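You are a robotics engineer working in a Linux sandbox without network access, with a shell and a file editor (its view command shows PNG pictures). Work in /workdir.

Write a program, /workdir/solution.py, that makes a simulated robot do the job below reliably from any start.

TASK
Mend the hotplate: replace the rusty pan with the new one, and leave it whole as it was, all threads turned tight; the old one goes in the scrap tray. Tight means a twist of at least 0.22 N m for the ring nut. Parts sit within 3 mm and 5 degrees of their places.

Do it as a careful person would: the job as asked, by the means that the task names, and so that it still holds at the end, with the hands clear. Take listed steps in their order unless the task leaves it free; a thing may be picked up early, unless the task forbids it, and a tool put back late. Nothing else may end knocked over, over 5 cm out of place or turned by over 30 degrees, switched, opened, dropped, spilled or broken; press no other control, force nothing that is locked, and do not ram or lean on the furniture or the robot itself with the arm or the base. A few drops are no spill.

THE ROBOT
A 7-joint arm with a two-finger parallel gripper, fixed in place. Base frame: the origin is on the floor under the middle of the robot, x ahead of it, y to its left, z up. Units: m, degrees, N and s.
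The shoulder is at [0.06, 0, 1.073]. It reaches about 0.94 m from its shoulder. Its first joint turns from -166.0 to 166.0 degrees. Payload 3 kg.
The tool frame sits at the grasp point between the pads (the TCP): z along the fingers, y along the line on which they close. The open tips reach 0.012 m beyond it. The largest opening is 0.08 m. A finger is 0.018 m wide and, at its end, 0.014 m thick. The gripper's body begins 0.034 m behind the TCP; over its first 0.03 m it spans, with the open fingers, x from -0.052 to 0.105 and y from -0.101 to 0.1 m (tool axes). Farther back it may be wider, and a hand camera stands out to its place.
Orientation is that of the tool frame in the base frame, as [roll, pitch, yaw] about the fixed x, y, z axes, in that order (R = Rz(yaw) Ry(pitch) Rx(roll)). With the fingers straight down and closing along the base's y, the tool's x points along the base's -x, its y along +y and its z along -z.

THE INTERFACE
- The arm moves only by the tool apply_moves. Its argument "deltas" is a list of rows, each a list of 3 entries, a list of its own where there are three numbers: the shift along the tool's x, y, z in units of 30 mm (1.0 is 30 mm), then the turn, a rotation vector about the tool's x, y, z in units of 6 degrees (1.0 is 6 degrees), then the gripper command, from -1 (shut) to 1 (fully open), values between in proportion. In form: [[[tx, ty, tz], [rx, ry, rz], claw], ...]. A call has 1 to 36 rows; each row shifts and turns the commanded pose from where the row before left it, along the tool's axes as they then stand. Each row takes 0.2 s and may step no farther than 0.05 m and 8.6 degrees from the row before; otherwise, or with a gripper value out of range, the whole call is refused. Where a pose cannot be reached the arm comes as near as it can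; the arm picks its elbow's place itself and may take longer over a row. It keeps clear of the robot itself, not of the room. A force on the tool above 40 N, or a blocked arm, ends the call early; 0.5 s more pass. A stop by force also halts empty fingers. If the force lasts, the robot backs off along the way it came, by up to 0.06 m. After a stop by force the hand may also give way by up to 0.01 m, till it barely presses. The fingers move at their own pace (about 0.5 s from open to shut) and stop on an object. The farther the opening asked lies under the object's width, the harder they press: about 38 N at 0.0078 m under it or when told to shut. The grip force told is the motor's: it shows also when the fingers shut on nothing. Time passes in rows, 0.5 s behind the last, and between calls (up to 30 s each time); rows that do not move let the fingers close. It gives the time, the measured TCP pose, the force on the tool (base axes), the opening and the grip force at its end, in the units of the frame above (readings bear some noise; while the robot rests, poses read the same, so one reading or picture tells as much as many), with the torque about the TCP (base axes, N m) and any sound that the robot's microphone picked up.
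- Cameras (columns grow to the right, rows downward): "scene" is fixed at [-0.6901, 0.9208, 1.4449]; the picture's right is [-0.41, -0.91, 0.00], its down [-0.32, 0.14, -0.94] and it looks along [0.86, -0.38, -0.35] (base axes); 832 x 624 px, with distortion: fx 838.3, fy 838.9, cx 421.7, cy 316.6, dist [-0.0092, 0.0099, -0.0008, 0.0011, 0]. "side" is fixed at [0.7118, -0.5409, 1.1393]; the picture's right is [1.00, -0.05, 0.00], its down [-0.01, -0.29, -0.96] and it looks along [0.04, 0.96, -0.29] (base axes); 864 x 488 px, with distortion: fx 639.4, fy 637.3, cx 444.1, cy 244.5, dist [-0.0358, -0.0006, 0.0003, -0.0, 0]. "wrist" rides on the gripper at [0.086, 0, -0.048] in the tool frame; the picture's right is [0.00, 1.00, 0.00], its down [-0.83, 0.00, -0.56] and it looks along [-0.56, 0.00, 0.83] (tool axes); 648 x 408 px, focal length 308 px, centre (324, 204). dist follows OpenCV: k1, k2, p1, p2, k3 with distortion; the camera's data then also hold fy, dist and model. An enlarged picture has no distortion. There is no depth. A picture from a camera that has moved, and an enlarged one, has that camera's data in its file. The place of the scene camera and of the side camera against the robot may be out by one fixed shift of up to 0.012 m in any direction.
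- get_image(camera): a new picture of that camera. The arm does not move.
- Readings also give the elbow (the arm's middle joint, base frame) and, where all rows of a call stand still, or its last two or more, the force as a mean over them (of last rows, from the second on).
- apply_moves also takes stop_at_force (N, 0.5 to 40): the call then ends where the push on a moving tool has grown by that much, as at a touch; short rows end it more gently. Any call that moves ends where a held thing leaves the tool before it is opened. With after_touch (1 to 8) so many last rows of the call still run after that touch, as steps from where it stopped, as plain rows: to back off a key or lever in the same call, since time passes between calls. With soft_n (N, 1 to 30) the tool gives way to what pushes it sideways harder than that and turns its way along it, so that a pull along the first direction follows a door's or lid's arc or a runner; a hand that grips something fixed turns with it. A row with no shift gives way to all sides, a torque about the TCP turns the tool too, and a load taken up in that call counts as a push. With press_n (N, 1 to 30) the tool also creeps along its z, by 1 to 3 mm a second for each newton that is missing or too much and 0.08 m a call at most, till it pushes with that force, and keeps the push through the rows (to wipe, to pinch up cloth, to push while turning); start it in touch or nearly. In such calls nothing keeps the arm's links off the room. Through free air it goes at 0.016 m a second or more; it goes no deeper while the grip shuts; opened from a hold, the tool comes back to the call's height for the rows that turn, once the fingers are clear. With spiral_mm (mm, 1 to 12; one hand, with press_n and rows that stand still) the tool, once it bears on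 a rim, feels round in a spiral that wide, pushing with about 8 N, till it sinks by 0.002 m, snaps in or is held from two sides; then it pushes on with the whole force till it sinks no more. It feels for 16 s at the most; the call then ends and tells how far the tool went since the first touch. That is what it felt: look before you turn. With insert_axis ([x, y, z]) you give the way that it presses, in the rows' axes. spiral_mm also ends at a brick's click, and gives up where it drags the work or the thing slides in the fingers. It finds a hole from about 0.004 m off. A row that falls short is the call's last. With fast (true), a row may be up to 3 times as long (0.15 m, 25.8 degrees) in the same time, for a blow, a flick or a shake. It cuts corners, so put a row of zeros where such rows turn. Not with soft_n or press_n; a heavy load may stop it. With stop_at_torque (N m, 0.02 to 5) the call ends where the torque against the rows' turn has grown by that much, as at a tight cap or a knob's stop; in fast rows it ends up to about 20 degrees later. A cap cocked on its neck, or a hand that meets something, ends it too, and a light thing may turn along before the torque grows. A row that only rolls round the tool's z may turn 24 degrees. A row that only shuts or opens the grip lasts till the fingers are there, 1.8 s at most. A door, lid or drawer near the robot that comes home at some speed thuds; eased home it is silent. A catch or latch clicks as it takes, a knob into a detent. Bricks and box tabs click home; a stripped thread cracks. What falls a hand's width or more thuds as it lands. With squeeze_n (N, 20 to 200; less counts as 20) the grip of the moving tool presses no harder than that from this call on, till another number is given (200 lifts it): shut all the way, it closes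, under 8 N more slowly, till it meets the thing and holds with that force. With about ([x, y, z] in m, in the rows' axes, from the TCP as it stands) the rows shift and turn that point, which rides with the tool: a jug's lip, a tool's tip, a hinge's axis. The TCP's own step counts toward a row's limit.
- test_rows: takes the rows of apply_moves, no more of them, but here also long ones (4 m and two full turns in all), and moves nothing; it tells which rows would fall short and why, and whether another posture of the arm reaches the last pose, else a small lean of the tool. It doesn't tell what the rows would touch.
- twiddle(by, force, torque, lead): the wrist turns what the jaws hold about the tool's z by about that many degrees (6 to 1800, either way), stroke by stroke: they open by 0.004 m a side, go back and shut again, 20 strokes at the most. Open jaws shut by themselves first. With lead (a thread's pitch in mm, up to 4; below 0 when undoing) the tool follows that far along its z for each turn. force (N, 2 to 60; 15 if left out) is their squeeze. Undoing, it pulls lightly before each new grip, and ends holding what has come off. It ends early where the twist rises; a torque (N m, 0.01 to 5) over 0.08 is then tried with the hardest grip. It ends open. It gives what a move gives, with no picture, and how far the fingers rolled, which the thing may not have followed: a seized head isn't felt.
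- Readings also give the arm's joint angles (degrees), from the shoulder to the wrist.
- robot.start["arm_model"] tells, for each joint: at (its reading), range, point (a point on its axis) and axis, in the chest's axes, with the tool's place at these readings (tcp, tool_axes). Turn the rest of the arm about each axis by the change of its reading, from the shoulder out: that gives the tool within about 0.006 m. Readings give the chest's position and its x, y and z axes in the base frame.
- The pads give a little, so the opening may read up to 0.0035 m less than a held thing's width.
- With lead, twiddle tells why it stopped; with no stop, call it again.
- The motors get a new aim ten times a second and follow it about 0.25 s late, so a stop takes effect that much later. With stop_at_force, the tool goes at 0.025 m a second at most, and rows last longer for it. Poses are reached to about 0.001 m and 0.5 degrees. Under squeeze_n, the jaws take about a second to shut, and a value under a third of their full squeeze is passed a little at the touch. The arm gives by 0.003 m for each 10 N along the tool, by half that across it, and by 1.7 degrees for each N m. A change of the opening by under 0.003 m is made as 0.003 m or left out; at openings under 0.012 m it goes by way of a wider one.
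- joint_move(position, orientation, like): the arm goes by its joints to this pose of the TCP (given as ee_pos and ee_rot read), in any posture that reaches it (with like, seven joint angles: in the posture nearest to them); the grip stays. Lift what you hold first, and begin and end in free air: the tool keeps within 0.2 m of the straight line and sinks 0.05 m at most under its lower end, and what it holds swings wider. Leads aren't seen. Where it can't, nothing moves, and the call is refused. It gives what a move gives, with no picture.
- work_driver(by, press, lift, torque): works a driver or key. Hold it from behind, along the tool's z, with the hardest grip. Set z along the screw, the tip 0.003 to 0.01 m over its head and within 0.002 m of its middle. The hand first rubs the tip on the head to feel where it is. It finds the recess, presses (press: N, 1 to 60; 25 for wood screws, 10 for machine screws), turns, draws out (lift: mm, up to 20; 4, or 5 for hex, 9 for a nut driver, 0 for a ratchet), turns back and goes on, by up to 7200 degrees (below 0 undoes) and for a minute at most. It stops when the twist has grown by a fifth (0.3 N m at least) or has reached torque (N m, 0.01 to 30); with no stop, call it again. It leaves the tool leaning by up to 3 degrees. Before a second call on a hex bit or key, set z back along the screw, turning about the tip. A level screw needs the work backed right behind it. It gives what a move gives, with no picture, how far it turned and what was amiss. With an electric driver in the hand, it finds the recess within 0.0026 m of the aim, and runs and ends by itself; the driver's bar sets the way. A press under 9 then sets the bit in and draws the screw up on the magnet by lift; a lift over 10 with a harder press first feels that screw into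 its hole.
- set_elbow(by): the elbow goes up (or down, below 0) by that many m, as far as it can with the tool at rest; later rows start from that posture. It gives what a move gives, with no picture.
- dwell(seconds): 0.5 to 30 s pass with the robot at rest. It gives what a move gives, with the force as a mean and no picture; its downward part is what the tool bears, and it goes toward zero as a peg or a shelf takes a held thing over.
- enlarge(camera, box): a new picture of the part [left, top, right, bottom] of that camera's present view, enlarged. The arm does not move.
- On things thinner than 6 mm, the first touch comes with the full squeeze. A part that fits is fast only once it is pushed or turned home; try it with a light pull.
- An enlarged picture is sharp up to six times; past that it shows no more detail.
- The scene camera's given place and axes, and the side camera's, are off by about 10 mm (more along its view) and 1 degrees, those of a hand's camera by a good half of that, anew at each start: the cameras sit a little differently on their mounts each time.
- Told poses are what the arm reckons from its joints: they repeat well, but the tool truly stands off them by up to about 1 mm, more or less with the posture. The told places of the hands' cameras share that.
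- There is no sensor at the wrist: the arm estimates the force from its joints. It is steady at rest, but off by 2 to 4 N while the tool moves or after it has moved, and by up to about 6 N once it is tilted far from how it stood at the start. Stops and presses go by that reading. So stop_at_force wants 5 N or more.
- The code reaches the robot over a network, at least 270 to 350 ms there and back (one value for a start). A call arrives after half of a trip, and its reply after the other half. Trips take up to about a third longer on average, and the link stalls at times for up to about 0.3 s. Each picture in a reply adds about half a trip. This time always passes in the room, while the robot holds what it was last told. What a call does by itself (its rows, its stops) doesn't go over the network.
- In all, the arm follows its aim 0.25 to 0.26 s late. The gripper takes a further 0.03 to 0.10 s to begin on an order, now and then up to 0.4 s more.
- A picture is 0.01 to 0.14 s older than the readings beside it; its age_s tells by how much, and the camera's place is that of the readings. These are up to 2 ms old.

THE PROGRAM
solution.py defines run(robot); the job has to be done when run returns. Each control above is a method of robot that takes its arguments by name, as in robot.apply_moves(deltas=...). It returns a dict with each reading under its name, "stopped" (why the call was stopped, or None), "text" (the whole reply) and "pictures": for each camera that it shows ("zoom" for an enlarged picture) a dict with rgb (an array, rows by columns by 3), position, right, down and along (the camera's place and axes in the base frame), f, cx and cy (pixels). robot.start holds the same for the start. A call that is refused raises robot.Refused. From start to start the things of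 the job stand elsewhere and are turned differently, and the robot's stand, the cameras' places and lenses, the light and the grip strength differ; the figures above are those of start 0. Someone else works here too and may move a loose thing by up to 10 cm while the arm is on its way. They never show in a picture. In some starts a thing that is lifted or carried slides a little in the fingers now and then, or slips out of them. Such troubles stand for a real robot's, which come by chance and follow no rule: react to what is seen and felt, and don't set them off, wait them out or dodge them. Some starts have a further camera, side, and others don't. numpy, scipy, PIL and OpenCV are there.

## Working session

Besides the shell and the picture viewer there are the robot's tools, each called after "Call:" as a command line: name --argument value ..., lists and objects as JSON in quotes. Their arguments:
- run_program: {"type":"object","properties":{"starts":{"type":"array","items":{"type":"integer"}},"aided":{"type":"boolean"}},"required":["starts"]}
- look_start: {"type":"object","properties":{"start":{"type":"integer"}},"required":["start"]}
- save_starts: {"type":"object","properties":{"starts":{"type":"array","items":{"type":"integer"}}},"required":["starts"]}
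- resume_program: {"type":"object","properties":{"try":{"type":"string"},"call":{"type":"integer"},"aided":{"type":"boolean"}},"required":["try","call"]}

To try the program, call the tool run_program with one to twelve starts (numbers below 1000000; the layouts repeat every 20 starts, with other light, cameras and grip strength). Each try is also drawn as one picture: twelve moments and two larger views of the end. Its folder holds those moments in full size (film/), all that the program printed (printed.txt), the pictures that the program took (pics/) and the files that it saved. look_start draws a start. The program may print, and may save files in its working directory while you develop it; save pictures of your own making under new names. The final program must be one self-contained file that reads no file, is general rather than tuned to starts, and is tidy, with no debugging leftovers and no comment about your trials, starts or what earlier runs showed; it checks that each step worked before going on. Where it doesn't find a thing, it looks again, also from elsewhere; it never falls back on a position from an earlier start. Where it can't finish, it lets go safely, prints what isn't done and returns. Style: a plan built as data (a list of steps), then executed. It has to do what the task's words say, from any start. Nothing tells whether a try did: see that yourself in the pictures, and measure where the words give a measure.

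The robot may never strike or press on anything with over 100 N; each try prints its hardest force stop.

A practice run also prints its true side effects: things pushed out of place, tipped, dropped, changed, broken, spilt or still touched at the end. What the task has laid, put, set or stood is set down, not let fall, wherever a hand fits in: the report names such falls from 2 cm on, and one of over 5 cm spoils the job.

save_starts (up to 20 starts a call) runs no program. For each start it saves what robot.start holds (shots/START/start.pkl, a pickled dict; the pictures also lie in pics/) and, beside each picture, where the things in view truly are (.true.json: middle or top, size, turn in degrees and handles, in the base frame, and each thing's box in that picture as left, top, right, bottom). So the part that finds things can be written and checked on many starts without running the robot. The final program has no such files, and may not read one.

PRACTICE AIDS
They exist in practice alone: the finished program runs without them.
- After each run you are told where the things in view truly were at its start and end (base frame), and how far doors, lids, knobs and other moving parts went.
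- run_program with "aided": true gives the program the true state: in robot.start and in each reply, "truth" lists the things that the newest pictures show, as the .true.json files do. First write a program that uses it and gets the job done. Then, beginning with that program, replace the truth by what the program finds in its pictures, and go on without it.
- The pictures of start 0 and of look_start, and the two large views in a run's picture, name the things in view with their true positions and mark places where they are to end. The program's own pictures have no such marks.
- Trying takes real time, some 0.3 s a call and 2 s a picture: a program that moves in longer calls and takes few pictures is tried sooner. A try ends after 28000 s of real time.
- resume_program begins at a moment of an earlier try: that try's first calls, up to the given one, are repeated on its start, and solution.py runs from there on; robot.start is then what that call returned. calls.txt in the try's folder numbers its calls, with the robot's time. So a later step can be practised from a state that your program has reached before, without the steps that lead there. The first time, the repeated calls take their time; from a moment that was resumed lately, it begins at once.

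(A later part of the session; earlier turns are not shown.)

View /workdir/runs/087_start1039/film.png

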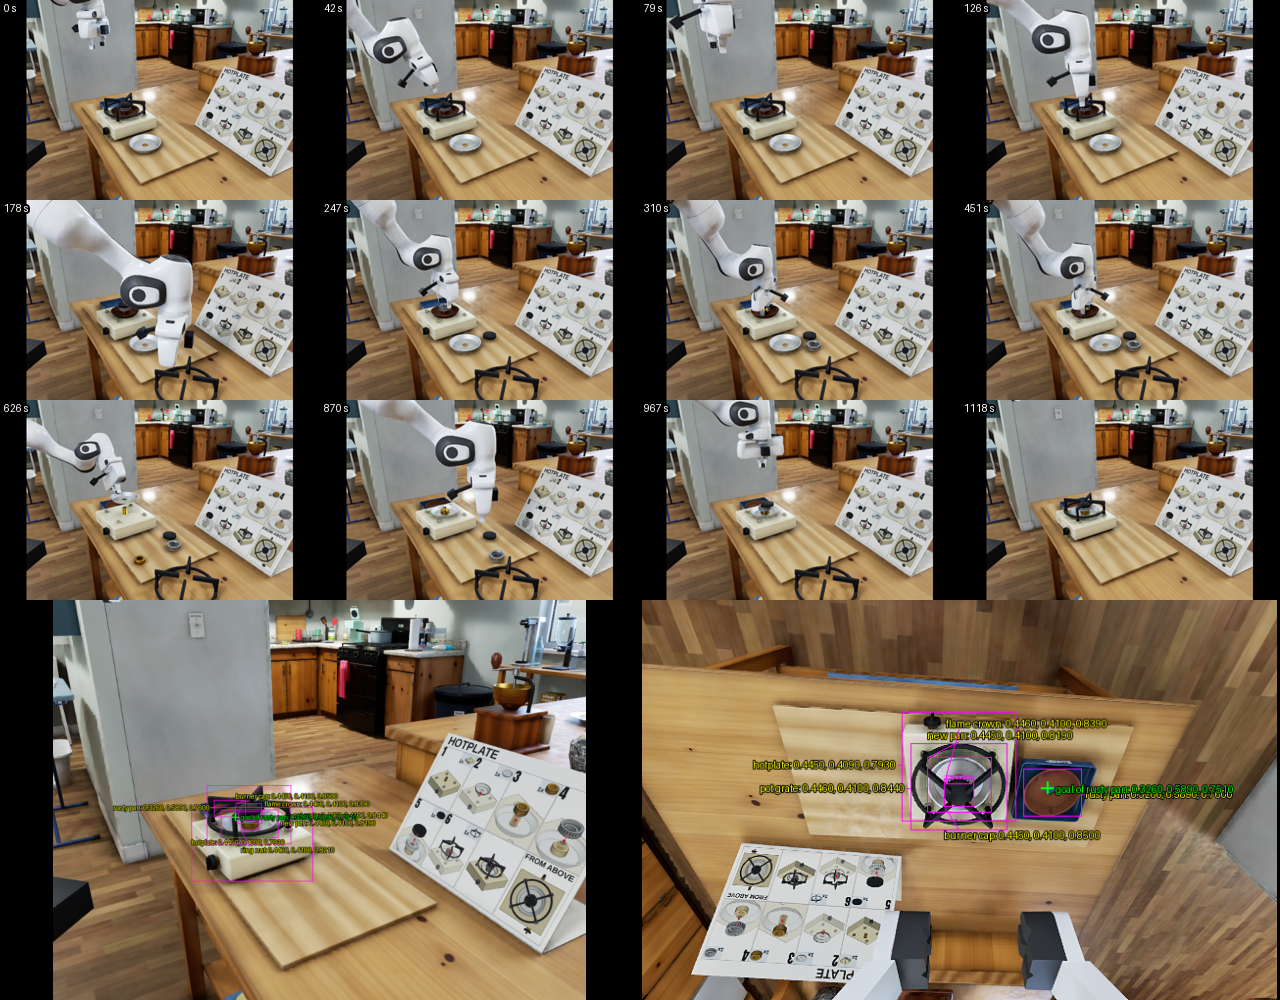

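```bash
cd /workdir && ls runs/087_start1039; cat runs/087_start1039/printed.txt; grep -n twiddle runs/087_start1039/calls.txt | head -20; sed -n 520,1000p solution.py
```

```text
calls.txt
film
film.png
pics
printed.txt
solution.py
Trouble: the flame crown is not where it should be.
Trouble: the load slipped out on the way.
Trouble: the burner cap did not come up with the fingers.
The hotplate is mended.
331:331 777.2 s twiddle
332:332 814.9 s twiddle
333:333 826.3 s twiddle
                at, moved = inv(camera) @ pose, (shifts @ camera[:3, :3])[:, None]
                spots = transform(at, thing.shape.spots[thing.shape.face(place_of(inv(at)))][:40])
                spots = spots[view.shows(spots)]
                spots = spots[~screen.hides(spots)]
                colour = view.colour_map(thing.colour)[view.cells(spots + moved)].sum(axis=1) / max(len(spots), 1)
                likely = colour > 0.2
                if likely.any():
                    points, normals, share = self.outline(view, thing, at, screen, 120)
                    edges = view.edges_at(points + moved[likely], normals).sum(axis=1) / max(len(points), 1)
                    scores[likely] += share * edges * np.minimum(colour[likely] / 0.55, 1)
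                    shares += share
                else:
                    shares += len(spots) > 0
            found.append((scores.max() / max(shares, 0.4), frame(shifts[np.argmax(scores)]) @ pose))
        return sorted(found, key=lambda one: -one[0])

    def score(self, views, thing):
        return self.search(views, thing, [thing.pose])[0][0]

    def evidence(self, views, thing, pose):
        """How much outline the views bear out for the thing at this pose, less what they belie."""
        return sum(np.sum(view.edges_at(*self.outline_at(view, thing, pose, 1000)[:2]) - CHANCE_EDGE) for view in views)

    def way_up(self, views, thing, pose):
        """The pose, or its turned-over twin if the edges within the thing's outline speak for that."""
        if thing.waist is None:
            return pose
        same, twin = (self.best_fit(views, thing, [one], (3, 3, 5, 1, 1, 0))[1]
                      for one in (pose, pose @ overturned(thing.waist)))
        return twin if self.evidence(views, thing, twin) > self.evidence(views, thing, same) else pose

    def best_fit(self, views, thing, poses, spread, pivot=None):
        """Fits the thing from each of the poses, boldly and warily, and gives the best score and pose."""
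        last, fitted = thing.pose, []
        for thing.pose, reaches in itertools.product(poses, ((9, 6, 4, 2.5, 1.5), (3, 2, 1.5))):
            self.fit(views, {thing: spread}, reaches, pivot=pivot)
            fitted.append((self.score(views, thing), thing.pose))
        thing.pose = last
        return max(fitted, key=lambda one: one[0])

    def narrow(self, views, thing, poses, shifts, turns, step):
        """Searches from these poses, then round the best finds with ever finer turns; gives the few best poses."""
        found = self.search(views, thing, poses, shifts)
        for turn in turns:
            poses = [turned(pose, turn * axis, transform(pose, thing.height / 2 * UP))
                     for _, pose in found[:10] for axis in (0 * UP, *np.eye(3), *-np.eye(3))]
            found = self.search(views, thing, poses, nearby(3 * step, step, 2 * step))
        return [pose for _, pose in found[:4]]

    def pinpoint(self, views, thing, poses, shifts):
        """The best score and pose, however aslant, that a search from these poses leads to."""
        return self.best_fit(views, thing, self.narrow(views, thing, poses, shifts, (8, 4), 1.5), (3, 3, 3, 4, 4, 4))

    def fit(self, views, spreads, reaches, mount_spread=FIXED, pivot=None, by_fingers=False):
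        """Moves the things in spreads, and the mount, till their outlines lie on the edges in the views.

        A spread says how far a pose may be off, as three shifts in mm and three turns in degrees: about
        the thing's own axes, or about those of the pivot. Edges are sought within each of the reaches in turn.
        by_fingers lets the fingers' outline count too.
        """
        things, view_spread = list(spreads), VIEW_SPREAD if len(views) > 1 else FIXED
        scales = np.array([*spreads.values(), mount_spread] + [view_spread] * len(views), float)
        scales = scales * np.repeat([MM, np.radians(1)], 3)
        pivots = [thing.pose if pivot is None else pivot for thing in things]
        offsets = [inv(about) @ thing.pose for about, thing in zip(pivots, things)]
        mount, hands, unknown = self.mount, [view.hand for view in views], np.zeros(scales.size)
        for reach in reaches:
            matches = [(number, slot, *match) for number, view in enumerate(views)
                       for slot, thing in enumerate(things + [view.fingers] * by_fingers)
                       for match in self.matches(view, thing, reach)]
            for _ in range(3):
                matrix, vector = np.eye(scales.size), unknown.copy()
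                for number, slot, local, pixels, normals, strengths in matches:
                    view, on_bench = views[number], slot < len(things)
                    pose = inv(self.camera(view)) @ things[slot].pose if on_bench else inv(self.mount)
                    points = transform(pose, local)
                    errors = np.sum((view.project(points) - pixels) * normals, axis=1)
                    pull = view.pull(points, normals)
                    slopes = np.zeros((len(local), *scales.shape))
                    slopes[:, len(things)] = -twist(points, pull)
                    if on_bench:
                        slopes[:, slot] = twist(local, pull @ pose[:3, :3], offsets[slot])
                        slopes[:, len(things) + 1 + number] = -twist(points, pull, self.mount)
                    slopes = (slopes * scales).reshape(len(local), -1)
                    trust = np.minimum(strengths / CLEAR_EDGE, 1) / (1 + (errors / (0.4 * reach)) ** 2)
                    weights = (trust / EDGE_NOISE) ** 2
                    matrix += slopes.T @ (slopes * weights[:, None])
                    vector += slopes.T @ (errors * weights)
                unknown -= np.linalg.solve(matrix, vector)
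                steps = [frame(step[:3], np.degrees(step[3:])) for step in unknown.reshape(-1, 6) * scales]
                for thing, about, step, offset in zip(things, pivots, steps, offsets):
                    thing.pose = about @ step @ offset
                self.mount = mount @ steps[len(things)]
                for view, hand, step in zip(views, hands, steps[len(things) + 1:]):
                    view.hand = hand @ step
        for view, hand in zip(views, hands):
            view.hand = hand

    def matches(self, view, thing, reach):
        """Points of the thing's outline, in its own frame, with the edges found near them, if it is in sight."""
        scene = self.scene(view)
        pose = scene.pop(thing)
        points, normals, _ = self.outline(view, thing, pose, Screen(scene), 400)
        if len(points) > 8:
            offsets, strengths = view.edges(view.project(points), normals, reach)
            yield transform(inv(pose), points), view.project(points) + offsets[:, None] * normals, normals, strengths


# ------------------------------------------------------------------------------------------ arm

FLIP = np.diag([-1.0, 1.0, -1.0, 1.0])
FULL_OPENING = 0.08
WRIST_HEIGHT, WRIST_OFFSET, ARM_LENGTH, ELBOW_PLAY = 0.207, 0.088, 0.7175, 0.08
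ROLL_MIDDLE, ROLL_PLAY, MOST_LEAN, MOST_INWARD_LEAN = 45.0, 145.0, 58.0, 42.0
PLAIN_POSTURE = np.array([0, -15, 0, 105, 0, 90, 0])
TOUCH_N, BUMP_N = 6, 12


class Trouble(Exception):
    """A step went wrong; it may be tried again."""


class Arm:
    """Moves the hand along straight lines. hand is the measured pose, and aim the commanded one."""

    def __init__(self, robot):
        self.robot, self.model, self.chest = robot, robot.start["arm_model"], np.array(robot.start["chest position"])
        self.shoulder = self.chest + self.model["point"][1]
        self.note(robot.start)
        self.aim, self.claw, self.stopped = self.hand, 1.0, None

    def note(self, reading):
        tool = frame(reading["ee_pos"])
        tool[:3, :3] = Rotation.from_euler("xyz", reading["ee_rot"], degrees=True).as_matrix()
        self.hand, self.gap = tool @ FLIP, reading["finger_gap"]
        self.joints, self.elbow = reading["joint angles"], reading["elbow"]
        return reading

    def bearing(self, pose):
        return bearing(place_of(pose) - self.shoulder)

    def roll(self, pose):
        """The hand's yaw against the arm's bearing, counted the way that the last joint can give it."""
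        return wrapped(yaw_of(pose) - self.bearing(pose) - ROLL_MIDDLE) + ROLL_MIDDLE

    def slack(self, pose):
        """How much farther the arm could stretch with the hand at this pose."""
        wrist = transform(inv(pose), self.shoulder) - WRIST_HEIGHT * UP
        return ARM_LENGTH - np.hypot(norm(wrist[:2]) - WRIST_OFFSET, wrist[2])

    def reaches(self, pose):
        inward = np.degrees(np.arctan2(-pose[:3, 2] @ heading(self.bearing(pose)), pose[2, 2]))
        return (tilt_of(pose) < MOST_LEAN and inward < MOST_INWARD_LEAN
                and abs(self.roll(pose) - ROLL_MIDDLE) < ROLL_PLAY and self.slack(pose) > 0)

    def drawn_in(self, pose, slack=0.0):
        """The pose, drawn toward the shoulder as far as is needed to reach it."""
        while self.slack(pose) < slack:
            pose = frame(-MM * heading(self.bearing(pose))) @ pose
        return pose

    def path(self, start, goal, stride, eased=False):
        """Poses along the straight way to the goal, turning the way round that the last joint allows."""
        turn = wrapped(yaw_of(goal) - yaw_of(start))
        if abs(turn) > 20:
            by_joints = self.joints[0] + self.joints[2] - self.joints[6]
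            turn += 360 * round((self.bearing(goal) + self.roll(goal) - by_joints - turn) / 360)
        begin = np.array([*place_of(start), yaw_of(start), *lean_of(start)])
        change = np.array([*place_of(goal), yaw_of(start) + turn, *lean_of(goal)]) - begin
        shares = np.linspace(0, 1, int(max(norm(change[:3]) / stride, (abs(turn) + norm(change[4:])) / 5)) + 2)
        if eased:
            shares = (1 - np.cos(np.pi * shares)) / 2
        return [upright(at[:3], at[3]) @ frame(turn=at[4:]) for at in begin + shares[:, None] * change]

    def pass_through(self, way, guard=None):
        """Goes through these poses from the first on, or till a force of guard is met; tells if nothing stopped it."""
        steps = [inv(before @ FLIP) @ after @ FLIP for before, after in zip(way, way[1:])]
        rows = [[list(place_of(step) / 0.03), list(turn_of(step) / 6), self.claw] for step in steps]
        limits = {"stop_at_force": guard} if guard else {}
        for first in range(0, len(rows), 36):
            self.stopped = self.note(self.robot.apply_moves(deltas=rows[first:first + 36], **limits))["stopped"]
            if self.stopped:
                break
        self.aim = self.hand if self.stopped else way[-1]
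        return not self.stopped

    def move(self, goal, stride=0.03, guard=None, free=True):
        """Goes straight to the goal.

        A free hand starts from where it is measured to be, which makes up for its lag; a bound one from its aim.
        """
        return self.pass_through(self.path(self.hand if free else self.aim, goal, stride, guard is None), guard)

    def go(self, goal, stride=0.03):
        """A move through free air."""
        for _ in range(3):
            if not self.move(goal, stride) or norm(place_of(self.hand) - place_of(goal)) < 6 * MM:
                break
        self.check_arrival(goal, 6 * MM)

    def check_arrival(self, goal, distance):
        if self.stopped and "left the tool" in self.stopped:
            raise Trouble("the load slipped out on the way")
        if self.stopped and "blocked" not in self.stopped:
            raise Trouble("the arm was stopped on its way")
        if not near(self.hand, goal, distance, 15):
            self.straighten()
            raise Trouble("the arm did not get where it was sent")

    def tool_at(self, joints):
        """The tool's pose at these joint angles."""
        model = self.model
        tool = frame(model["tcp"], Rotation.from_matrix(model["tool_axes"]).inv().as_rotvec(degrees=True))
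        for change, axis, point in reversed(list(zip(np.subtract(joints, model["at"]), model["axis"], model["point"]))):
            tool = turned(tool, change * np.array(axis), point)
        return frame(self.chest) @ tool

    def straighten(self):
        """Frees joints that are at their ends: in small steps, raises the arm and brings it into a plain posture."""
        high = np.array(self.joints)
        high[[1, 3]] = PLAIN_POSTURE[[1, 3]]
        for posture in (high, PLAIN_POSTURE + self.bearing(self.hand) * np.eye(7)[0]):
            for joints in np.linspace(self.joints, posture, 7)[1:]:
                tool = self.tool_at(joints)
                place, angles = place_of(tool), Rotation.from_matrix(tool[:3, :3]).as_euler("xyz", degrees=True)
                with contextlib.suppress(self.robot.Refused):
                    self.note(self.robot.joint_move(position=list(place), orientation=list(angles), like=list(joints)))
        self.aim = self.hand

    def raise_elbow(self):
        """The elbow wanders aside with the moves; it is brought back up before it can bar the way."""
        aside = heading(self.bearing(self.hand @ frame(WRIST_HEIGHT * UP)) + 90)
        if abs((self.elbow - self.shoulder) @ aside) > ELBOW_PLAY:
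            self.note(self.robot.set_elbow(by=0.2))

    def feel_in(self):
        """Feels round under a light downward push, till the load sinks into the hole whose rim it is on."""
        down = -(self.hand @ FLIP)[2, :3]
        self.note(self.robot.apply_moves(deltas=[[[0, 0, 0], [0, 0, 0], self.claw]] * 2,
                                         press_n=TOUCH_N + 2, spiral_mm=3, insert_axis=list(down)))
        self.aim = self.hand

    def open_to(self, gap):
        self.claw = float(np.clip(2 * gap / FULL_OPENING - 1, -1, 1))
        self.note(self.robot.apply_moves(deltas=[[[0, 0, 0], [0, 0, 0], self.claw]]))

    def rest(self):
        self.note(self.robot.dwell(seconds=0.5))

    def twiddle(self, **how):
        reading = self.note(self.robot.twiddle(**how))
        self.aim = self.hand
        return reading


# ------------------------------------------------------------------------------------------ room to work in

HAND_POINTS = MM * np.concatenate([
    lattice((-32, 0, 32), around(101, 14.4), (35, 64)),
    *(lattice([x], (-25, 0, 25), [z]) for x, z in ((52, 44), (52, 70), (-55, 60), (-73, 50), (-90, 44), (-105, 58))),
    [radius * heading(yaw) + z * UP for radius, z in ((55, 100), (55, 150), (75, 200)) for yaw in range(0, 360, 45)]])
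AMPLE, LEAST, ASTRIDE, FULL_MERIT, NO_GRIP = 22 * MM, 3 * MM, 15 * MM, 26 * MM, 1.0
PAN_GIVES, ON_ITS_RIM, ON_ITS_HEAD, FAR_OVER = (0, 12, 20, 28), (72, 78, 84, 87, 90, 93, 96), (156, 168, 180), 120
THREAD_PITCH, THREAD_HEIGHT = 1.5 * MM, 4.5 * MM


def finger_points(opening):
    return MM * np.array([(x, side * (opening / MM / 2 + y), z) for x in (-9, 0, 9) for side in SIDES
                          for y, z in ((0, -10), (7, -10), (14, -8), (16, 8), (22, 20), (28, 34))])


def swept(poses, points):
    """The points of a frame at each of its poses."""
    poses = np.array(poses)
    return points @ poses[:, :3, :3].transpose(0, 2, 1) + poses[:, None, :3, 3]


def standing(feet):
    """The pose of a thing on these feet, which lie evenly round it from its x axis on."""
    pose = frame(feet.mean(axis=0))
    ahead, aside = unit(feet[[0, len(feet) // 4]] - place_of(pose))
    normal = unit(np.cross(ahead, aside))
    pose[:3, :3] = np.column_stack([ahead, np.cross(normal, ahead), normal])
    return pose


class Place:
    """Where a part is to be put.

    It rides with its mate, if it has one, and the part may first touch it at the height entry. The part may come down
    aslant by one of the gives, and then settles. Of the turns that look alike, a degree from this one costs worth.
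    A firm place does not shift when the part is felt into it.
    """

    def __init__(self, part, pose, mate=None, entry=0.0, gives=(0,), worth=0.0, firm=False):
        self.part, self.mate, self.entry, self.gives, self.firm = part, mate, entry, gives, firm
        self.offset = inv(mate.pose) @ pose if mate else pose
        self.turns = [(yaw, -worth * abs(yaw)) for yaw in range(-180, 180, part.period or 15)]

    def pose(self, yaw=0.0):
        return (self.mate.pose @ self.offset if self.mate else self.offset) @ upright(yaw=yaw)

    def release(self, hold, give):
        """The hand's pose in the place's frame as it lets go, and by how much the part touches sooner.

        A wide part swings flat in the fingers as it is lowered. A small one is let go where it touches.
        """
        hand = inv(given(hold, give))
        droop = max(self.part.lowest(np.eye(4)) - self.part.lowest(hand @ hold), 0)
        return (hand, droop) if self.part.wide else (raised(hand, droop), 0.0)


class Bench:
    """The things of the job, and the choice of grips and free spots among them.

    bumps are poses that the hand could not get to.
    """

    def __init__(self, arm):
        self.arm = arm
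        self.table = Thing("table", (0, 0, 30))
        self.board = Thing("board", (720, 330, 12), 0, BOARD_SHAPE, WOOD, period=180)
        self.backdrop = Thing("whatever stands behind the board", (2000, 400, 300))
        self.tray = Thing("scrap tray", (160, 150, 24), 10, TRAY_SHAPE, BLUE, period=180, wall=4)
        self.body = Thing("hotplate", (210, 200, 63), 6, BODY_SHAPE, CREAM, period=180)
        sockets = {Thing("socket", (21, 21, 71), 10.5): frame(88 * MM * heading(yaw + 45)) for yaw in QUARTERS}
        self.fixtures = {Thing("knob", (50, 80, 55)): frame((55 * MM, -100 * MM, 0)),
                         Thing("stud", (22, 22, 93), 11): frame(), **sockets}
        self.grate = Part("pot grate", 186, 68, GRATE_SHAPE, DARK_ON_WOOD, seat=63, entry=8,
                          grips=arm_grips(), width=8, opening=30, period=90)
        self.cap = Part("burner cap", 56, 16, CAP_SHAPE, DARK, seat=95, entry=7,
                        grips=round_grips(11, 7) + overturned_grips(16), width=54.5, opening=70, waist=10.7)
        self.crown = Part("flame crown", 54, 20, CROWN_SHAPE, DULL_STEEL, seat=82, entry=11,
                          grips=round_grips(12, 3) + overturned_grips(20), width=52, opening=67, waist=12.5)
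        self.nut = Part("ring nut", 38, 16, NUT_SHAPE, BRASS, seat=66, entry=27,
                        grips=round_grips(8, 6.5), width=36.3, opening=48, reversible=True)
        self.old_pan, self.new_pan = self.pans = [
            Part(name, 126, 18, PAN_SHAPE, colour, seat=63, entry=30,
                 grips=wall_grips(), width=3, opening=12, wall=3.6, flare=0.72)
            for name, colour in (("rusty pan", RUST), ("new pan", STEEL))]
        self.stack = [self.new_pan, self.nut, self.crown, self.cap, self.grate]
        self.parts = [self.grate, self.cap, self.crown, self.nut, *self.pans]
        self.things = [self.board, self.tray, self.body, *self.parts]
        self.bumps = []

    # ---- where things are and belong

    def seat(self, part):
        return self.body.pose @ upright(part.seat * UP, 45)

    def seated(self, part, lift=0.0):
        """Whether the part lies in its seat on the hotplate, or up to lift over it."""
        if part.pose is None:
            return False
        off = inv(self.seat(part)) @ part.pose
        return (norm(off[:2, 3]) < 3 * MM and -2.5 * MM < off[2, 3] < lift + 2.5 * MM and tilt_of(off) < 4
                and (not part.period or abs(wrapped(yaw_of(off), part.period)) < 4))

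    def on_stud(self, part):
        return apart(part.middle, self.body.middle) < 6 * MM and part.top < self.body.top + 28 * MM

    def riders(self, thing):
        """The parts that lie on the hotplate, or in the tray."""
        if thing in self.parts or thing.pose is None:
            return []
        return [part for part in self.parts if part.pose is not None and thing.outside(part.middle) < 0]

    def lies_on(self, part, thing):
        """Whether the part lies on or over the thing, if only a little; of two parts on one level, the wider does."""
        if thing is part or thing.pose is None or thing.outside(part.middle) > part.half[0] - 4 * MM:
            return False
        upper, lower = (one.middle[2] - one.height / 2 + one.half[0] / 50 for one in (part, thing))
        return thing not in self.parts or upper > lower

    def parked(self, part):
        """Whether the part lies clear of the hotplate and the tray, and on no other part."""
        return part.pose is not None and not any(self.lies_on(part, thing) for thing in self.things[1:])

    def scrapped(self, part):
        return part in self.riders(self.tray) and part.top < self.tray.top + 4 * MM

    def seat_place(self, part):
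        lift = THREAD_HEIGHT * (part is self.nut)
        seat = raised(self.seat(part), lift)
        if part is self.cap:
            seat[:2, 3] = self.crown.pose[:2, 3]
        return Place(part, seat, self.body, part.entry - lift, PAN_GIVES if part in self.pans else (0,),
                     worth=0.1 * MM * (part in (self.grate, self.cap, self.crown)), firm=part is not self.cap)

    def scrap_place(self, part):
        tray = self.tray
        return Place(part, raised(tray.pose, tray.wall), tray, tray.height - tray.wall, PAN_GIVES)

    def levels(self, thing, point, slack):
        """The heights at which the thing may be resting, within slack of this point."""
        heights, is_part = [], thing in self.parts
        if is_part and apart(point, self.body.middle) < slack + 10 * MM:
            heights += [self.seat(thing)[2, 3] + lift for lift in {0, THREAD_HEIGHT * (thing is self.nut)}]
        if is_part and thing is not self.grate and self.parked(self.grate) and self.grate.outside(point) < 0:
            heights.append(self.grate.top)
        for under in (*self.pans, self.tray, self.body, self.board, self.table)[0 if is_part else -2:]:
            if under is not thing and under.pose is not None and under.outside(point) < slack:
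                heights.append(under.floor)
                if under.outside(point) < -slack:
                    break
        return heights

    def crowded_out(self, thing, pose):
        """Whether the thing cannot be at this pose, since something solid of its size or more is there."""
        points = transform(pose, thing.height * np.outer((0.25, 0.5, 0.75), UP))
        return any(np.sum(other.clearance(points, 1) < -MM) > 1 for other in self.obstacles(thing)
                   if other is not self.grate and other.half[0] > 0.8 * thing.half[0])

    # ---- room for the hand

    def obstacles(self, without=None):
        for fixture, offset in self.fixtures.items():
            fixture.pose = self.body.pose @ offset
        everything = (self.table, *self.things, *self.fixtures)
        return [thing for thing in everything if thing is not without and thing.pose is not None]

    def passing_heights(self, hands, points):
        """For each of these poses, the least height for the hand at which these points of it pass over everything."""
        points = swept([at_height(hand, 0) for hand in hands], points)
        rises = [np.where(thing.outside(points) < 15 * MM, thing.top - points[..., 2], -np.inf)
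                 for thing in self.obstacles()]
        return 12 * MM + np.max(rises, axis=(0, 2))

    def merits(self, part, hands):
        """How good each pose is for the open hand: roomy, well in reach, and with the camera toward the robot."""
        merits = np.full(len(hands), -np.inf)
        reached = [number for number, hand in enumerate(hands) if self.arm.reaches(hand)]
        if reached:
            hands = [hands[number] for number in reached]
            body, fingers = swept(hands, HAND_POINTS), swept(hands, finger_points(part.opening))
            room = np.min([np.minimum(thing.clearance(body, 2).min(axis=1), thing.clearance(fingers, 10).min(axis=1))
                           for thing in (*self.obstacles(part), self.backdrop)], axis=0)
            ease = [0.1 * min(self.arm.slack(hand), 0.04) - 0.02 * MM * abs(self.arm.roll(hand)) for hand in hands]
            roominess = np.minimum(room, AMPLE) + 10 * np.minimum(room - LEAST, 0)
            merits[reached] = np.where(room > -LEAST, roominess + ease, -np.inf)
        return merits

    def best_landing(self, hold, place):
        """The merit, the hand's pose and the droop of the best way to put a part in this hold in its place."""
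        releases = {give: place.release(hold, give) for give in place.gives if give < tilt_of(hold) + 12}
        choices = [(bonus - LEAN_WORTH * min(give, FAR_OVER), place.pose(yaw) @ hand, droop)
                   for yaw, bonus in place.turns for give, (hand, droop) in releases.items()]
        bonuses, hands, droops = zip(*choices)
        merits = self.merits(place.part, hands) + bonuses
        return merits.max(), hands[np.argmax(merits)], droops[np.argmax(merits)]

    def best_grip(self, part, pose, place=None):
        """The best grip of the part at this pose that can also put it in the place; None if there is none."""
        hands = [pose @ grip for grip, _ in part.grips]
        merits = self.merits(part, hands) + [bonus for _, bonus in part.grips]
        for number, bump in itertools.product(np.flatnonzero(np.isfinite(merits)), self.bumps):
            merits[number] -= AMPLE * near(hands[number], bump, 3 * MM, 20)
        best, best_merit = None, -np.inf
        for number in np.argsort(-merits)[:80]:
            if merits[number] + FULL_MERIT <= best_merit:
                break
            grip = part.grips[number][0]
            merit = merits[number] + (self.best_landing(self.hold_of(part, grip), place)[0] if place else FULL_MERIT)
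            if merit > best_merit:
                best, best_merit = grip, merit
        return best

    def shortfall(self, part):
        """How much merit the hand lacks in the part's best grip."""
        grip = self.best_grip(part, part.pose)
        return NO_GRIP if grip is None else max(-self.merits(part, [part.pose @ grip])[0], 0)

    def cramps(self, other, part):
        """Whether the hand is short of room to take the part because the other one is close by."""
        if part.outside(other.middle) > other.half[0] + 2 * AMPLE:
            return False
        shortfall, pose = self.shortfall(part), other.pose
        other.pose = None
        gain = shortfall - self.shortfall(part)
        other.pose = pose
        return shortfall == NO_GRIP or gain > LEAST
```

```bash
cd /workdir && sed -n 1000,1370p solution.py
```

```text
        return shortfall == NO_GRIP or gain > LEAST

    def hindrance(self, part):
        """The loose part, if any, that has to go before this one can be taken: it lies on it, or cramps it."""
        loose = [other for other in self.parts
                 if other is not part and other.pose is not None and not self.seated(other, THREAD_HEIGHT)]
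        close = [other for other in loose if self.lies_on(other, part) or self.cramps(other, part)]
        return max((other for other in close if self.shortfall(other) < NO_GRIP),
                   key=lambda other: other.top, default=None)

    def nearest_grip(self, part, hand):
        """Of the grips of the part as it lies, the one most like this pose of the hand."""
        return max((grip for grip, _ in part.grips), key=lambda grip: np.trace((inv(hand) @ part.pose @ grip)[:3, :3])
                   - 10 * norm(place_of(hand) - place_of(part.pose @ grip)))

    def hold_of(self, part, grip):
        """The part's pose in the hand once it is lifted; a pan swings till its wall lies flat between the pads."""
        return given(inv(grip), tilt_of(grip) - WALL_SLANT) if part in self.pans else inv(grip)

    def reserved(self, part):
        """Points that the hand will take up when it changes the pans."""
        poses = [pose for pose in (self.scrap_place(self.old_pan).pose(), self.new_pan.pose) if pose is not None]
        grips = [self.best_grip(pan, pose) if pan is not part else None for pan, pose in zip(self.pans, poses)]
        hands = [pose @ grip for pose, grip in zip(poses, grips) if grip is not None]
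        return [point for hand in hands for point in transform(hand, HAND_POINTS)]

    def feet(self, part, spots, yaw):
        """Where the part's feet, or points of its rim, come down when it stands over each of the spots."""
        feet = spots[..., None, :] + [part.half[0] * heading(yaw + turn) for turn in range(0, 360, part.period or 45)]
        feet[..., 2] = np.where(self.board.outside(feet) < 0, self.board.top, self.table.top)
        return feet

    def footing(self, part, feet):
        """How far the feet keep from the edges, and a cost: the grate may stand astride the board's edge at need."""
        share = np.mean(feet[..., 2] > self.table.top, axis=-1)
        cost = np.select([share % 1 == 0, (share == 0.5) & (part is self.grate)], [0, ASTRIDE], np.inf)
        return np.minimum(abs(self.board.outside(feet)), -self.table.outside(feet)).min(axis=-1) - 4 * MM, cost

    def free_place(self, part, hold=None):
        """A spot for the part, which may be in this hold, with room round it and away from the table's edge.

        A small part may come down there aslant and topple upright. One that is upside down is stood on its
        rim, or else put down as it is, where the hand has room to lean over it.
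        """
        table, board = self.table, self.board
        spots = transform(table.pose, lattice(around(table.half[0], 5 * MM), around(table.half[1], 5 * MM), [0]))
        spots = spots[apart(spots, self.arm.shoulder) < 0.85]
        spots[:, 2] = np.where(board.outside(spots) < 0, board.top, table.top)
        rooms = [thing.outside(spots) - part.half[0]
                 for thing in (*self.obstacles(part), self.backdrop) if thing not in (table, board)]
        rooms += [np.maximum(apart(spots, point) - part.half[0], 2 * (point[2] - spots[:, 2] - part.height))
                  for point in self.reserved(part)]
        costs = (0.01 * apart(spots, self.body.middle) + 0.05 * np.maximum(apart(spots, self.arm.shoulder) - 0.7, 0)
                 + 0.15 * np.maximum(table.outside(spots) + part.half[0] + 60 * MM, 0))
        choices = []
        for yaw in yaw_of(table.pose) + 45 + (around(45, 15) if part.period else np.zeros(1)):
            footing, cost = self.footing(part, self.feet(part, spots, yaw))
            room, cost = np.minimum(np.min([*rooms, footing], axis=0), AMPLE), cost + costs
            choices += [(room[number] - cost[number], cost[number], number, yaw)
                        for number in np.flatnonzero(room > LEAST)]
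        grips = [grip for grip, bonus in part.grips if bonus >= 0]
        if tilt_of(part.pose if hold is None else hold) > FAR_OVER:
            grips = [upright(20 * MM * UP, yaw) @ frame(turn=(0, TURNING_LEAN, 0)) for yaw in range(0, 360, 15)]
        gives = [*range(0, 25 if part is self.grate else 61, 12), *(ON_ITS_RIM + ON_ITS_HEAD) * bool(part.waist)]
        best, best_merit = None, -np.inf
        for merit, cost, number, yaw in sorted(choices, reverse=True)[:3000]:
            if merit <= best_merit:
                break
            place = Place(part, standing(self.feet(part, spots[number], yaw)), gives=gives)
            merit = min(merit, self.merits(part, [place.pose() @ grip for grip in grips]).max() - cost)
            if merit > best_merit and (hold is None or np.isfinite(self.best_landing(hold, place)[0])):
                best, best_merit = place, merit
        if best is None:
            raise Trouble(f"there is no free spot for the {part.name}")
        return best


# ------------------------------------------------------------------------------------------ looking

NOMINAL_MOUNT = FLIP @ frame((0.086, 0, -0.0475), (0, 0, 90)) @ frame(turn=(-34.25, 0, 0))
MOUNT_SPREAD = (6, 6, 6, 1, 1, 1)
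LIKELY, GONE, FOUND, SURE, SLANT_DOUBT, IN_SIGHT = 0.1, 0.44, 0.55, 0.8, 0.12, 0.4
FAR, NEAR, FIXED_CAMERA_RANGE = 0.55, 0.2, 1.2
CLIMB, SAG = 12 * MM, 0.15
CALIBRATION_VIEWS = [(0, (0, 0, 0)), (-80, (0, 0, 0)), (0, (0, -20, 0)), (80, (20, 0, 0)), (160, (0, 0, 0))]
SEARCH_VIEWS = [(0, FAR, 0), (0, 0.35, 100), (0, 0.35, -80), (0, 0.35, 170), (0.3, FAR, 0), (-0.3, FAR, 0)]


def attitudes(thing, tilts):
    """The ways in which a thing may be lying at these tilts, coarsely."""
    yaws = range(0, thing.period, 10) if thing.period else [0]
    return [frame(turn=tilt * heading(way)) @ upright(yaw=yaw)
            for tilt in tilts for way in range(0, 360, {0: 360, 180: 360, 15: 45}.get(tilt, 30)) for yaw in yaws]


def likelier(flat, slanted):
    """Of two scores with their poses; a free slant fits anything a little better, so its score counts for less."""
    return flat if flat[0] > slanted[0] - SLANT_DOUBT else (slanted[0] - SLANT_DOUBT, slanted[1])


class Lookout:
    """Takes the camera about and keeps the bench's poses up to date. A held part has no pose, but a hold."""

    def __init__(self, robot):
        self.robot = robot
        self.arm = Arm(robot)
        self.bench = Bench(self.arm)
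        self.eye = Eye(NOMINAL_MOUNT, self.bench.things)
        self.held = self.hold = self.view = None
        self.gains, self.lost = np.ones(3), {}

    # ---- getting about

    def safe_heights(self, hands):
        """How high the hand has to be at each of these poses; a load may sag, and a lost thing may be anywhere."""
        points = np.concatenate([HAND_POINTS, finger_points(self.arm.gap)])
        if self.held:
            load = transform(self.hold, self.held.shape.points[::3])
            points = np.concatenate([points, load - SAG * np.outer(norm(load, axis=1), UP)])
        heights = self.bench.passing_heights(hands, points)
        return np.maximum(heights, self.bench.body.top + 0.12) if self.lost else heights

    def travel(self, goal):
        """Goes to a pose in free air, over the things on the way. A load is kept low, so that it could not fall far."""
        arm, goal = self.arm, self.arm.drawn_in(goal)
        stride = 0.02 if self.held else 0.03
        if apart(place_of(goal), place_of(arm.hand)) > 5 * MM or norm(turn_of(inv(goal) @ arm.hand)) > 5:
            way, ends = arm.path(arm.hand, goal, 10 * MM, eased=True), (arm.hand[2, 3], goal[2, 3])
            heights = np.maximum(self.safe_heights(way), min(ends))
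            if self.held:
                heights[[0, -1]] = np.maximum(heights[[0, -1]], ends)
                rows = np.arange(len(way))
                heights = np.max(heights - CLIMB * abs(rows - rows[:, None]), axis=1)
                way = [arm.drawn_in(at_height(pose, height)) for pose, height in zip(way, heights)]
                arm.go(way[0], stride)
                arm.pass_through(way)
                arm.check_arrival(way[-1], 30 * MM)
            else:
                for pose in (arm.hand, goal):
                    if pose[2, 3] < heights.max() - 2 * MM:
                        arm.go(arm.drawn_in(at_height(pose, heights.max())), stride)
        arm.go(goal, stride)

    def vantage(self, target, distance, roll=0.0, lean=(0, 0, 0)):
        """The hand's pose that brings the target into mid picture; with no roll, the camera is toward the robot."""
        hand = upright(target, bearing(target - self.arm.shoulder) + roll) @ frame(turn=lean)
        return self.arm.drawn_in(hand @ frame(-transform(self.eye.mount, distance * UP)), 10 * MM)

    def look(self, hand=None):
        """A view from where the hand is, or from a pose that is first raised clear of the things under it."""
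        if hand is not None:
            self.travel(at_height(hand, max(hand[2, 3], *self.safe_heights([hand]))))
        self.arm.raise_elbow()
        self.arm.rest()
        picture = self.robot.get_image(camera="wrist")["pictures"]["wrist"]
        self.view = View(picture, self.arm.hand, self.arm.gap, [(self.held, self.hold)] * bool(self.held), self.gains)
        return self.view

    def overview(self, target, distance=FAR, turn=0.0):
        """A view of the target from the hotplate's front, or from that far round it."""
        roll = yaw_of(self.bench.body.pose) + 90 - bearing(target - self.arm.shoulder) + turn
        return self.look(self.vantage(target, distance, np.clip(wrapped(roll - ROLL_MIDDLE) + ROLL_MIDDLE, -95, 185)))

    # ---- the first look round

    def survey(self):
        """Finds the hotplate, learns from it how the camera sits on the hand, and charts the bench round it.

        The search covers the robot's front, and begins about where the fixed camera is aimed.
        """
        arm, bench, fixed = self.arm, self.bench, self.robot.start["pictures"]["scene"]
        arm.open_to(FULL_OPENING)
        aimed = bearing(fixed["position"] + FIXED_CAMERA_RANGE * fixed["along"] - arm.shoulder)
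        if not any(self.discover(ahead) for ahead in sorted(around(70, 17.5), key=lambda one: abs(one - aimed))):
            raise Trouble("the hotplate is nowhere to be seen")
        self.chart_board()
        self.lost = dict.fromkeys((bench.tray, bench.new_pan), bench.body.pose)

    def discover(self, ahead):
        """Swings round to this bearing, and tells if the hotplate is found and measured from there."""
        arm = self.arm
        try:
            for way in np.linspace(arm.bearing(arm.hand), ahead, 3)[1:]:
                arm.go(upright(arm.shoulder + 0.42 * heading(way) + 0.18 * UP, way) @ frame(turn=(0, 10, 0)))
            return self.home_in() and self.calibrate()
        except Trouble:
            return False

    def home_in(self):
        """Looks for the hotplate from afar, and tells if two views from different sides agree on where it is."""
        last = None
        for roll in (45, -15, 45, -15):
            if not self.find_hotplate(self.look()):
                break
            middle = self.bench.grate.middle
            if last is not None and norm(middle - last) < 30 * MM:
                return True
            self.arm.go(self.vantage(middle, FAR, roll))
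            last = middle
        return False

    def stack_up(self, grate_pose):
        """Takes the hotplate to be standing whole under its grate."""
        bench = self.bench
        bench.body.pose = grate_pose @ inv(upright(bench.grate.seat * UP, 45))
        for part in bench.parts:
            part.pose = None if part is bench.new_pan else bench.seat(part)

    def find_hotplate(self, view):
        """Looks all over a view, at any height, for the grate's ring with a rusty pan under it."""
        bench, eye, camera = self.bench, self.eye, self.eye.camera(view)
        for thing in bench.things:
            thing.pose = None
        pixels = lattice(*(np.arange(18, size, 36) for size in view.size))
        rays = np.column_stack([(pixels - view.centre) / view.focal, np.ones(len(pixels))]) @ camera[:3, :3].T
        poses = [upright(place_of(camera) - ray * drop / ray[2])
                 for drop in 0.3 * 1.05 ** np.arange(16) for ray in rays if ray[2] < -0.5]
        poses = [pose for pose in poses if apart(place_of(pose), self.arm.shoulder) < 1]
        rings = [pose for _, pose in eye.search([view], bench.grate, poses, nearby(36, 4))[:150]
                 if eye.search([view], bench.old_pan, [pose], nearby(6, 2))[0][0] > 2 * LIKELY]
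        poses = [ring @ upright(yaw=yaw) for ring in rings[:12] for yaw in range(0, 90, 5)]
        grates = eye.search([view], bench.grate, poses, nearby(4, 2))
        if not grates or grates[0][0] < FOUND:
            return False
        self.stack_up(grates[0][1])
        return True

    def sight_grate(self, view):
        """The best score and pose for the grate in a close view, within a few centimetres of where it was."""
        eye, grate = self.eye, self.bench.grate
        poses = [raised(grate.pose, rise) @ upright(yaw=yaw) for rise in around(0.035, 0.005) for yaw in around(6, 2)]
        return eye.best_fit([view], grate, [eye.search([view], grate, poses, nearby(32, 2))[0][1]], (3, 3, 3, 0, 0, 2))

    def calibrate(self):
        """Goes round the hotplate, and fits it, the camera's mount and the gains to the views; tells if they agree."""
        bench, eye, mount = self.bench, self.eye, self.eye.mount
        views = [self.look(self.vantage(bench.cap.middle, NEAR + 0.08))]
        score, pose = self.sight_grate(views[0])
        if score < FOUND:
            return False
        self.stack_up(pose)
        views += [self.look(self.vantage(bench.cap.middle, NEAR, roll, lean)) for roll, lean in CALIBRATION_VIEWS]
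        self.fit_mount(views)
        if eye.score(views, bench.grate) < SURE:
            eye.mount = mount
            return False
        backs = transform(inv(eye.mount), finger_backs(self.arm.gap))
        white = np.median([view.image[view.cells(backs[view.shows(backs)])] for view in views], axis=(0, 1))
        self.gains = self.gains * FINGER_WHITE / white
        return True

    def fit_mount(self, views):
        """Shifts the mount till all the views put the grate in one place, then fits it together with the hotplate."""
        bench, eye, spread = self.bench, self.eye, (4, 4, 4, 0, 0, 2)
        seen = np.concatenate([place_of(self.sight_grate(view)[1]) for view in views])
        slopes = np.concatenate([np.hstack([np.eye(3), -view.hand[:3, :3]]) for view in views])
        place, shift = np.linalg.lstsq(slopes, seen, rcond=None)[0].reshape(2, 3)
        eye.mount = frame(shift) @ eye.mount
        self.stack_up(upright(place, yaw_of(bench.grate.pose)))
        eye.fit(views, {bench.grate: spread}, (7, 5, 3, 3), MOUNT_SPREAD)
        self.stack_up(bench.grate.pose)
        front = max(QUARTERS, key=lambda yaw: sum(self.knob_shows(view, yaw) for view in views))
        self.stack_up(bench.grate.pose @ upright(yaw=front))
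        things = (bench.body, bench.grate, bench.cap, bench.old_pan)
        eye.fit(views, dict.fromkeys(things, spread), (5, 4, 3, 2, 1.5, 1.5), MOUNT_SPREAD, by_fingers=True)

    def knob_shows(self, view, yaw):
        """How dark it is where the knob would be, were the hotplate turned by yaw."""
        spots = transform(self.bench.body.pose @ upright(yaw=yaw), MM * np.array([55, -120, 35]) + nearby(6, 3, 6))
        spots = transform(inv(self.eye.camera(view)), spots)
        seen = view.shows(spots) & ~Screen(self.eye.scene(view)).hides(spots)
        return np.mean(view.colour_map(DARK)[view.cells(spots)] * seen)

    def chart_board(self):
        """Finds the board that the hotplate stands on, and the table's edges round it."""
        bench, board = self.bench, self.bench.board
        views = [self.overview(transform(bench.body.pose, side * 0.2 * heading(0))) for side in SIDES]
        pose = raised(bench.body.pose, -board.height)
        for scale in (1, 0.2):
            shifts = scale * lattice(around(0.15, 6 * MM), around(0.09, 6 * MM), [0]) @ pose[:3, :3].T
            poses = [pose @ upright(yaw=scale * yaw) for yaw in around(16, 1)]
            scores = np.mean([[self.paler_within(view, pose, shifts) for pose in poses] for view in views], axis=0)
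            turn, shift = np.unravel_index(np.argmax(scores), scores.shape)
            pose = frame(shifts[shift]) @ poses[turn]
        if scores.max() < 2 * LIKELY:
            raise Trouble("the board's edges do not show")
        board.pose = pose
        front, skew = self.table_edge(views, board.pose @ upright(yaw=-90), board.half[::-1])
        square = board.pose @ upright(yaw=skew)
        left, right = (self.table_edge(views, square @ upright(yaw=yaw), board.half)[0] for yaw in (180, 0))
        bench.table.half = np.array([left + right, front + board.half[1]]) / 2
        bench.table.pose = square @ frame(((right - left) / 2, (board.half[1] - front) / 2, -bench.table.height))
        bench.backdrop.pose = board.pose @ frame((0, board.half[1] + bench.backdrop.half[1] + 25 * MM, 0))

    def paler_within(self, view, pose, shifts):
        """How clearly the wood is paler inside the board's outline than outside, at the pose moved by each shift."""
        board, camera = self.bench.board, self.eye.camera(view)
        rim = board.shape.points[board.shape.crease][::5]
        outward = np.cross(board.shape.tangents[board.shape.crease][::5], UP)
        at, moved = inv(camera) @ pose, (shifts @ camera[:3, :3])[:, None]
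        inner, outer = (view.cells(transform(at, rim + side * 5 * MM * outward) + moved) for side in SIDES)
        red, _, blue = np.log(view.image + 10).transpose(2, 0, 1)
        wood, pale = view.colour_map(WOOD), blue - red
        alike = wood[inner] * wood[outer] * (abs(red[inner] - red[outer]) < 0.35)
        return np.mean(alike * np.clip((pale[inner] - pale[outer]) / 0.2, -1, 1), axis=1)

    def table_edge(self, views, outward, half):
        """The distance and the skew of the table's edge along outward's x axis: there the wood ends, or the view."""
        distances, skews = half[0] + np.arange(16, 330, 2) * MM, around(6, 0.5)
        out, angle, along = lattice(distances, skews, np.linspace(-half[1], half[1], 40)).T
        points = np.column_stack([out - along * np.tan(np.radians(angle)), along, 0 * along])
        step, shown = 0, 0
        for view in views:
            at = inv(self.eye.camera(view)) @ outward
            inner, outer = (transform(at, points + side * 5 * MM * heading(0)) for side in SIDES)
            bright, wood = np.log(view.image[..., 1] + 10), view.colour_map(WOOD)[view.cells(inner)]
            darker = np.clip((bright[view.cells(inner)] - bright[view.cells(outer)]) / 0.4, 0, 1)
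            step += view.shows(outer) * wood * darker
            shown += view.shows(outer)
        step, shown = (values.reshape(len(distances), len(skews), -1).mean(axis=2) for values in (step, shown))
        step = step / np.maximum(shown, 0.3)
        ends = (step.max(axis=1) > 0.4) | (shown.max(axis=1) < 0.3)
        first = np.argmax(ends) if ends.any() else len(distances) - 1
        number, skew = np.unravel_index(np.argmax(step[first:first + 20]), (20, len(skews)))
        return distances[first + number], skews[skew]

    # ---- keeping track

    def lose(self, thing, pose):
        """Notes that the thing is to be looked for, and the pose in which it was last known."""
        self.lost[thing] = pose
        if isinstance(thing, Part):
            thing.pose = None

    @contextlib.contextmanager
    def with_riders(self, thing):
        """Whatever lies on the thing keeps its place on it while the thing's pose is put right."""
        riders = {part: inv(thing.pose) @ part.pose for part in self.bench.riders(thing)}
        try:
            yield
        finally:
            for part, offset in riders.items():
                part.pose = thing.pose @ offset

    def lying_flat(self, views, thing, pose, sideways, turn):
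        """The best score and pose for the thing lying flat, within so many mm and degrees of this pose.

        Near heights look much alike; what tells them apart on the stud is that a part sits centred there.
        """
        yaws = yaw_of(pose) + around(turn * bool(thing.period), 2)
        levels = self.bench.levels(thing, place_of(pose), sideways * MM)
        side = overturned(thing.height / 2) if pose[2, 2] < 0 else np.eye(4)
        poses = [upright((*pose[:2, 3], level), yaw) @ side for level in levels or [pose[2, 3]] for yaw in yaws]
        found = self.eye.search(views, thing, poses, nearby(sideways, 1.5))
        fits = [self.eye.best_fit(views, thing, [pose], (2, 2, 0.4, 0, 0, 2)) for _, pose in found[:3]]
        return max(fits, key=lambda fit: fit[0] + 0.08 * (apart(place_of(fit[1]), self.bench.body.middle) < 1.2 * MM))

    def follow(self, view, thing):
        """Fits a thing that may have moved a little to the view; it is lost if it does not show there."""
        for carrier in (self.bench.body, self.bench.tray):
            if thing in self.bench.riders(carrier) and self.eye.shown(view, carrier) > IN_SIGHT:
                self.follow(view, carrier)
        score, pose = self.lying_flat([view], thing, thing.pose, 12, 6)
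        if score < SURE and thing is not self.bench.body:
            score, pose = likelier((score, pose), self.eye.pinpoint([view], thing, [thing.pose], nearby(12, 1.5, 3)))
        if score < FOUND * self.eye.legible(view, thing, pose):
            self.lose(thing, thing.pose)
            raise Trouble(f"the {thing.name} is not where it should be")
        with self.with_riders(thing):
            thing.pose = self.eye.way_up([view], thing, pose)
```

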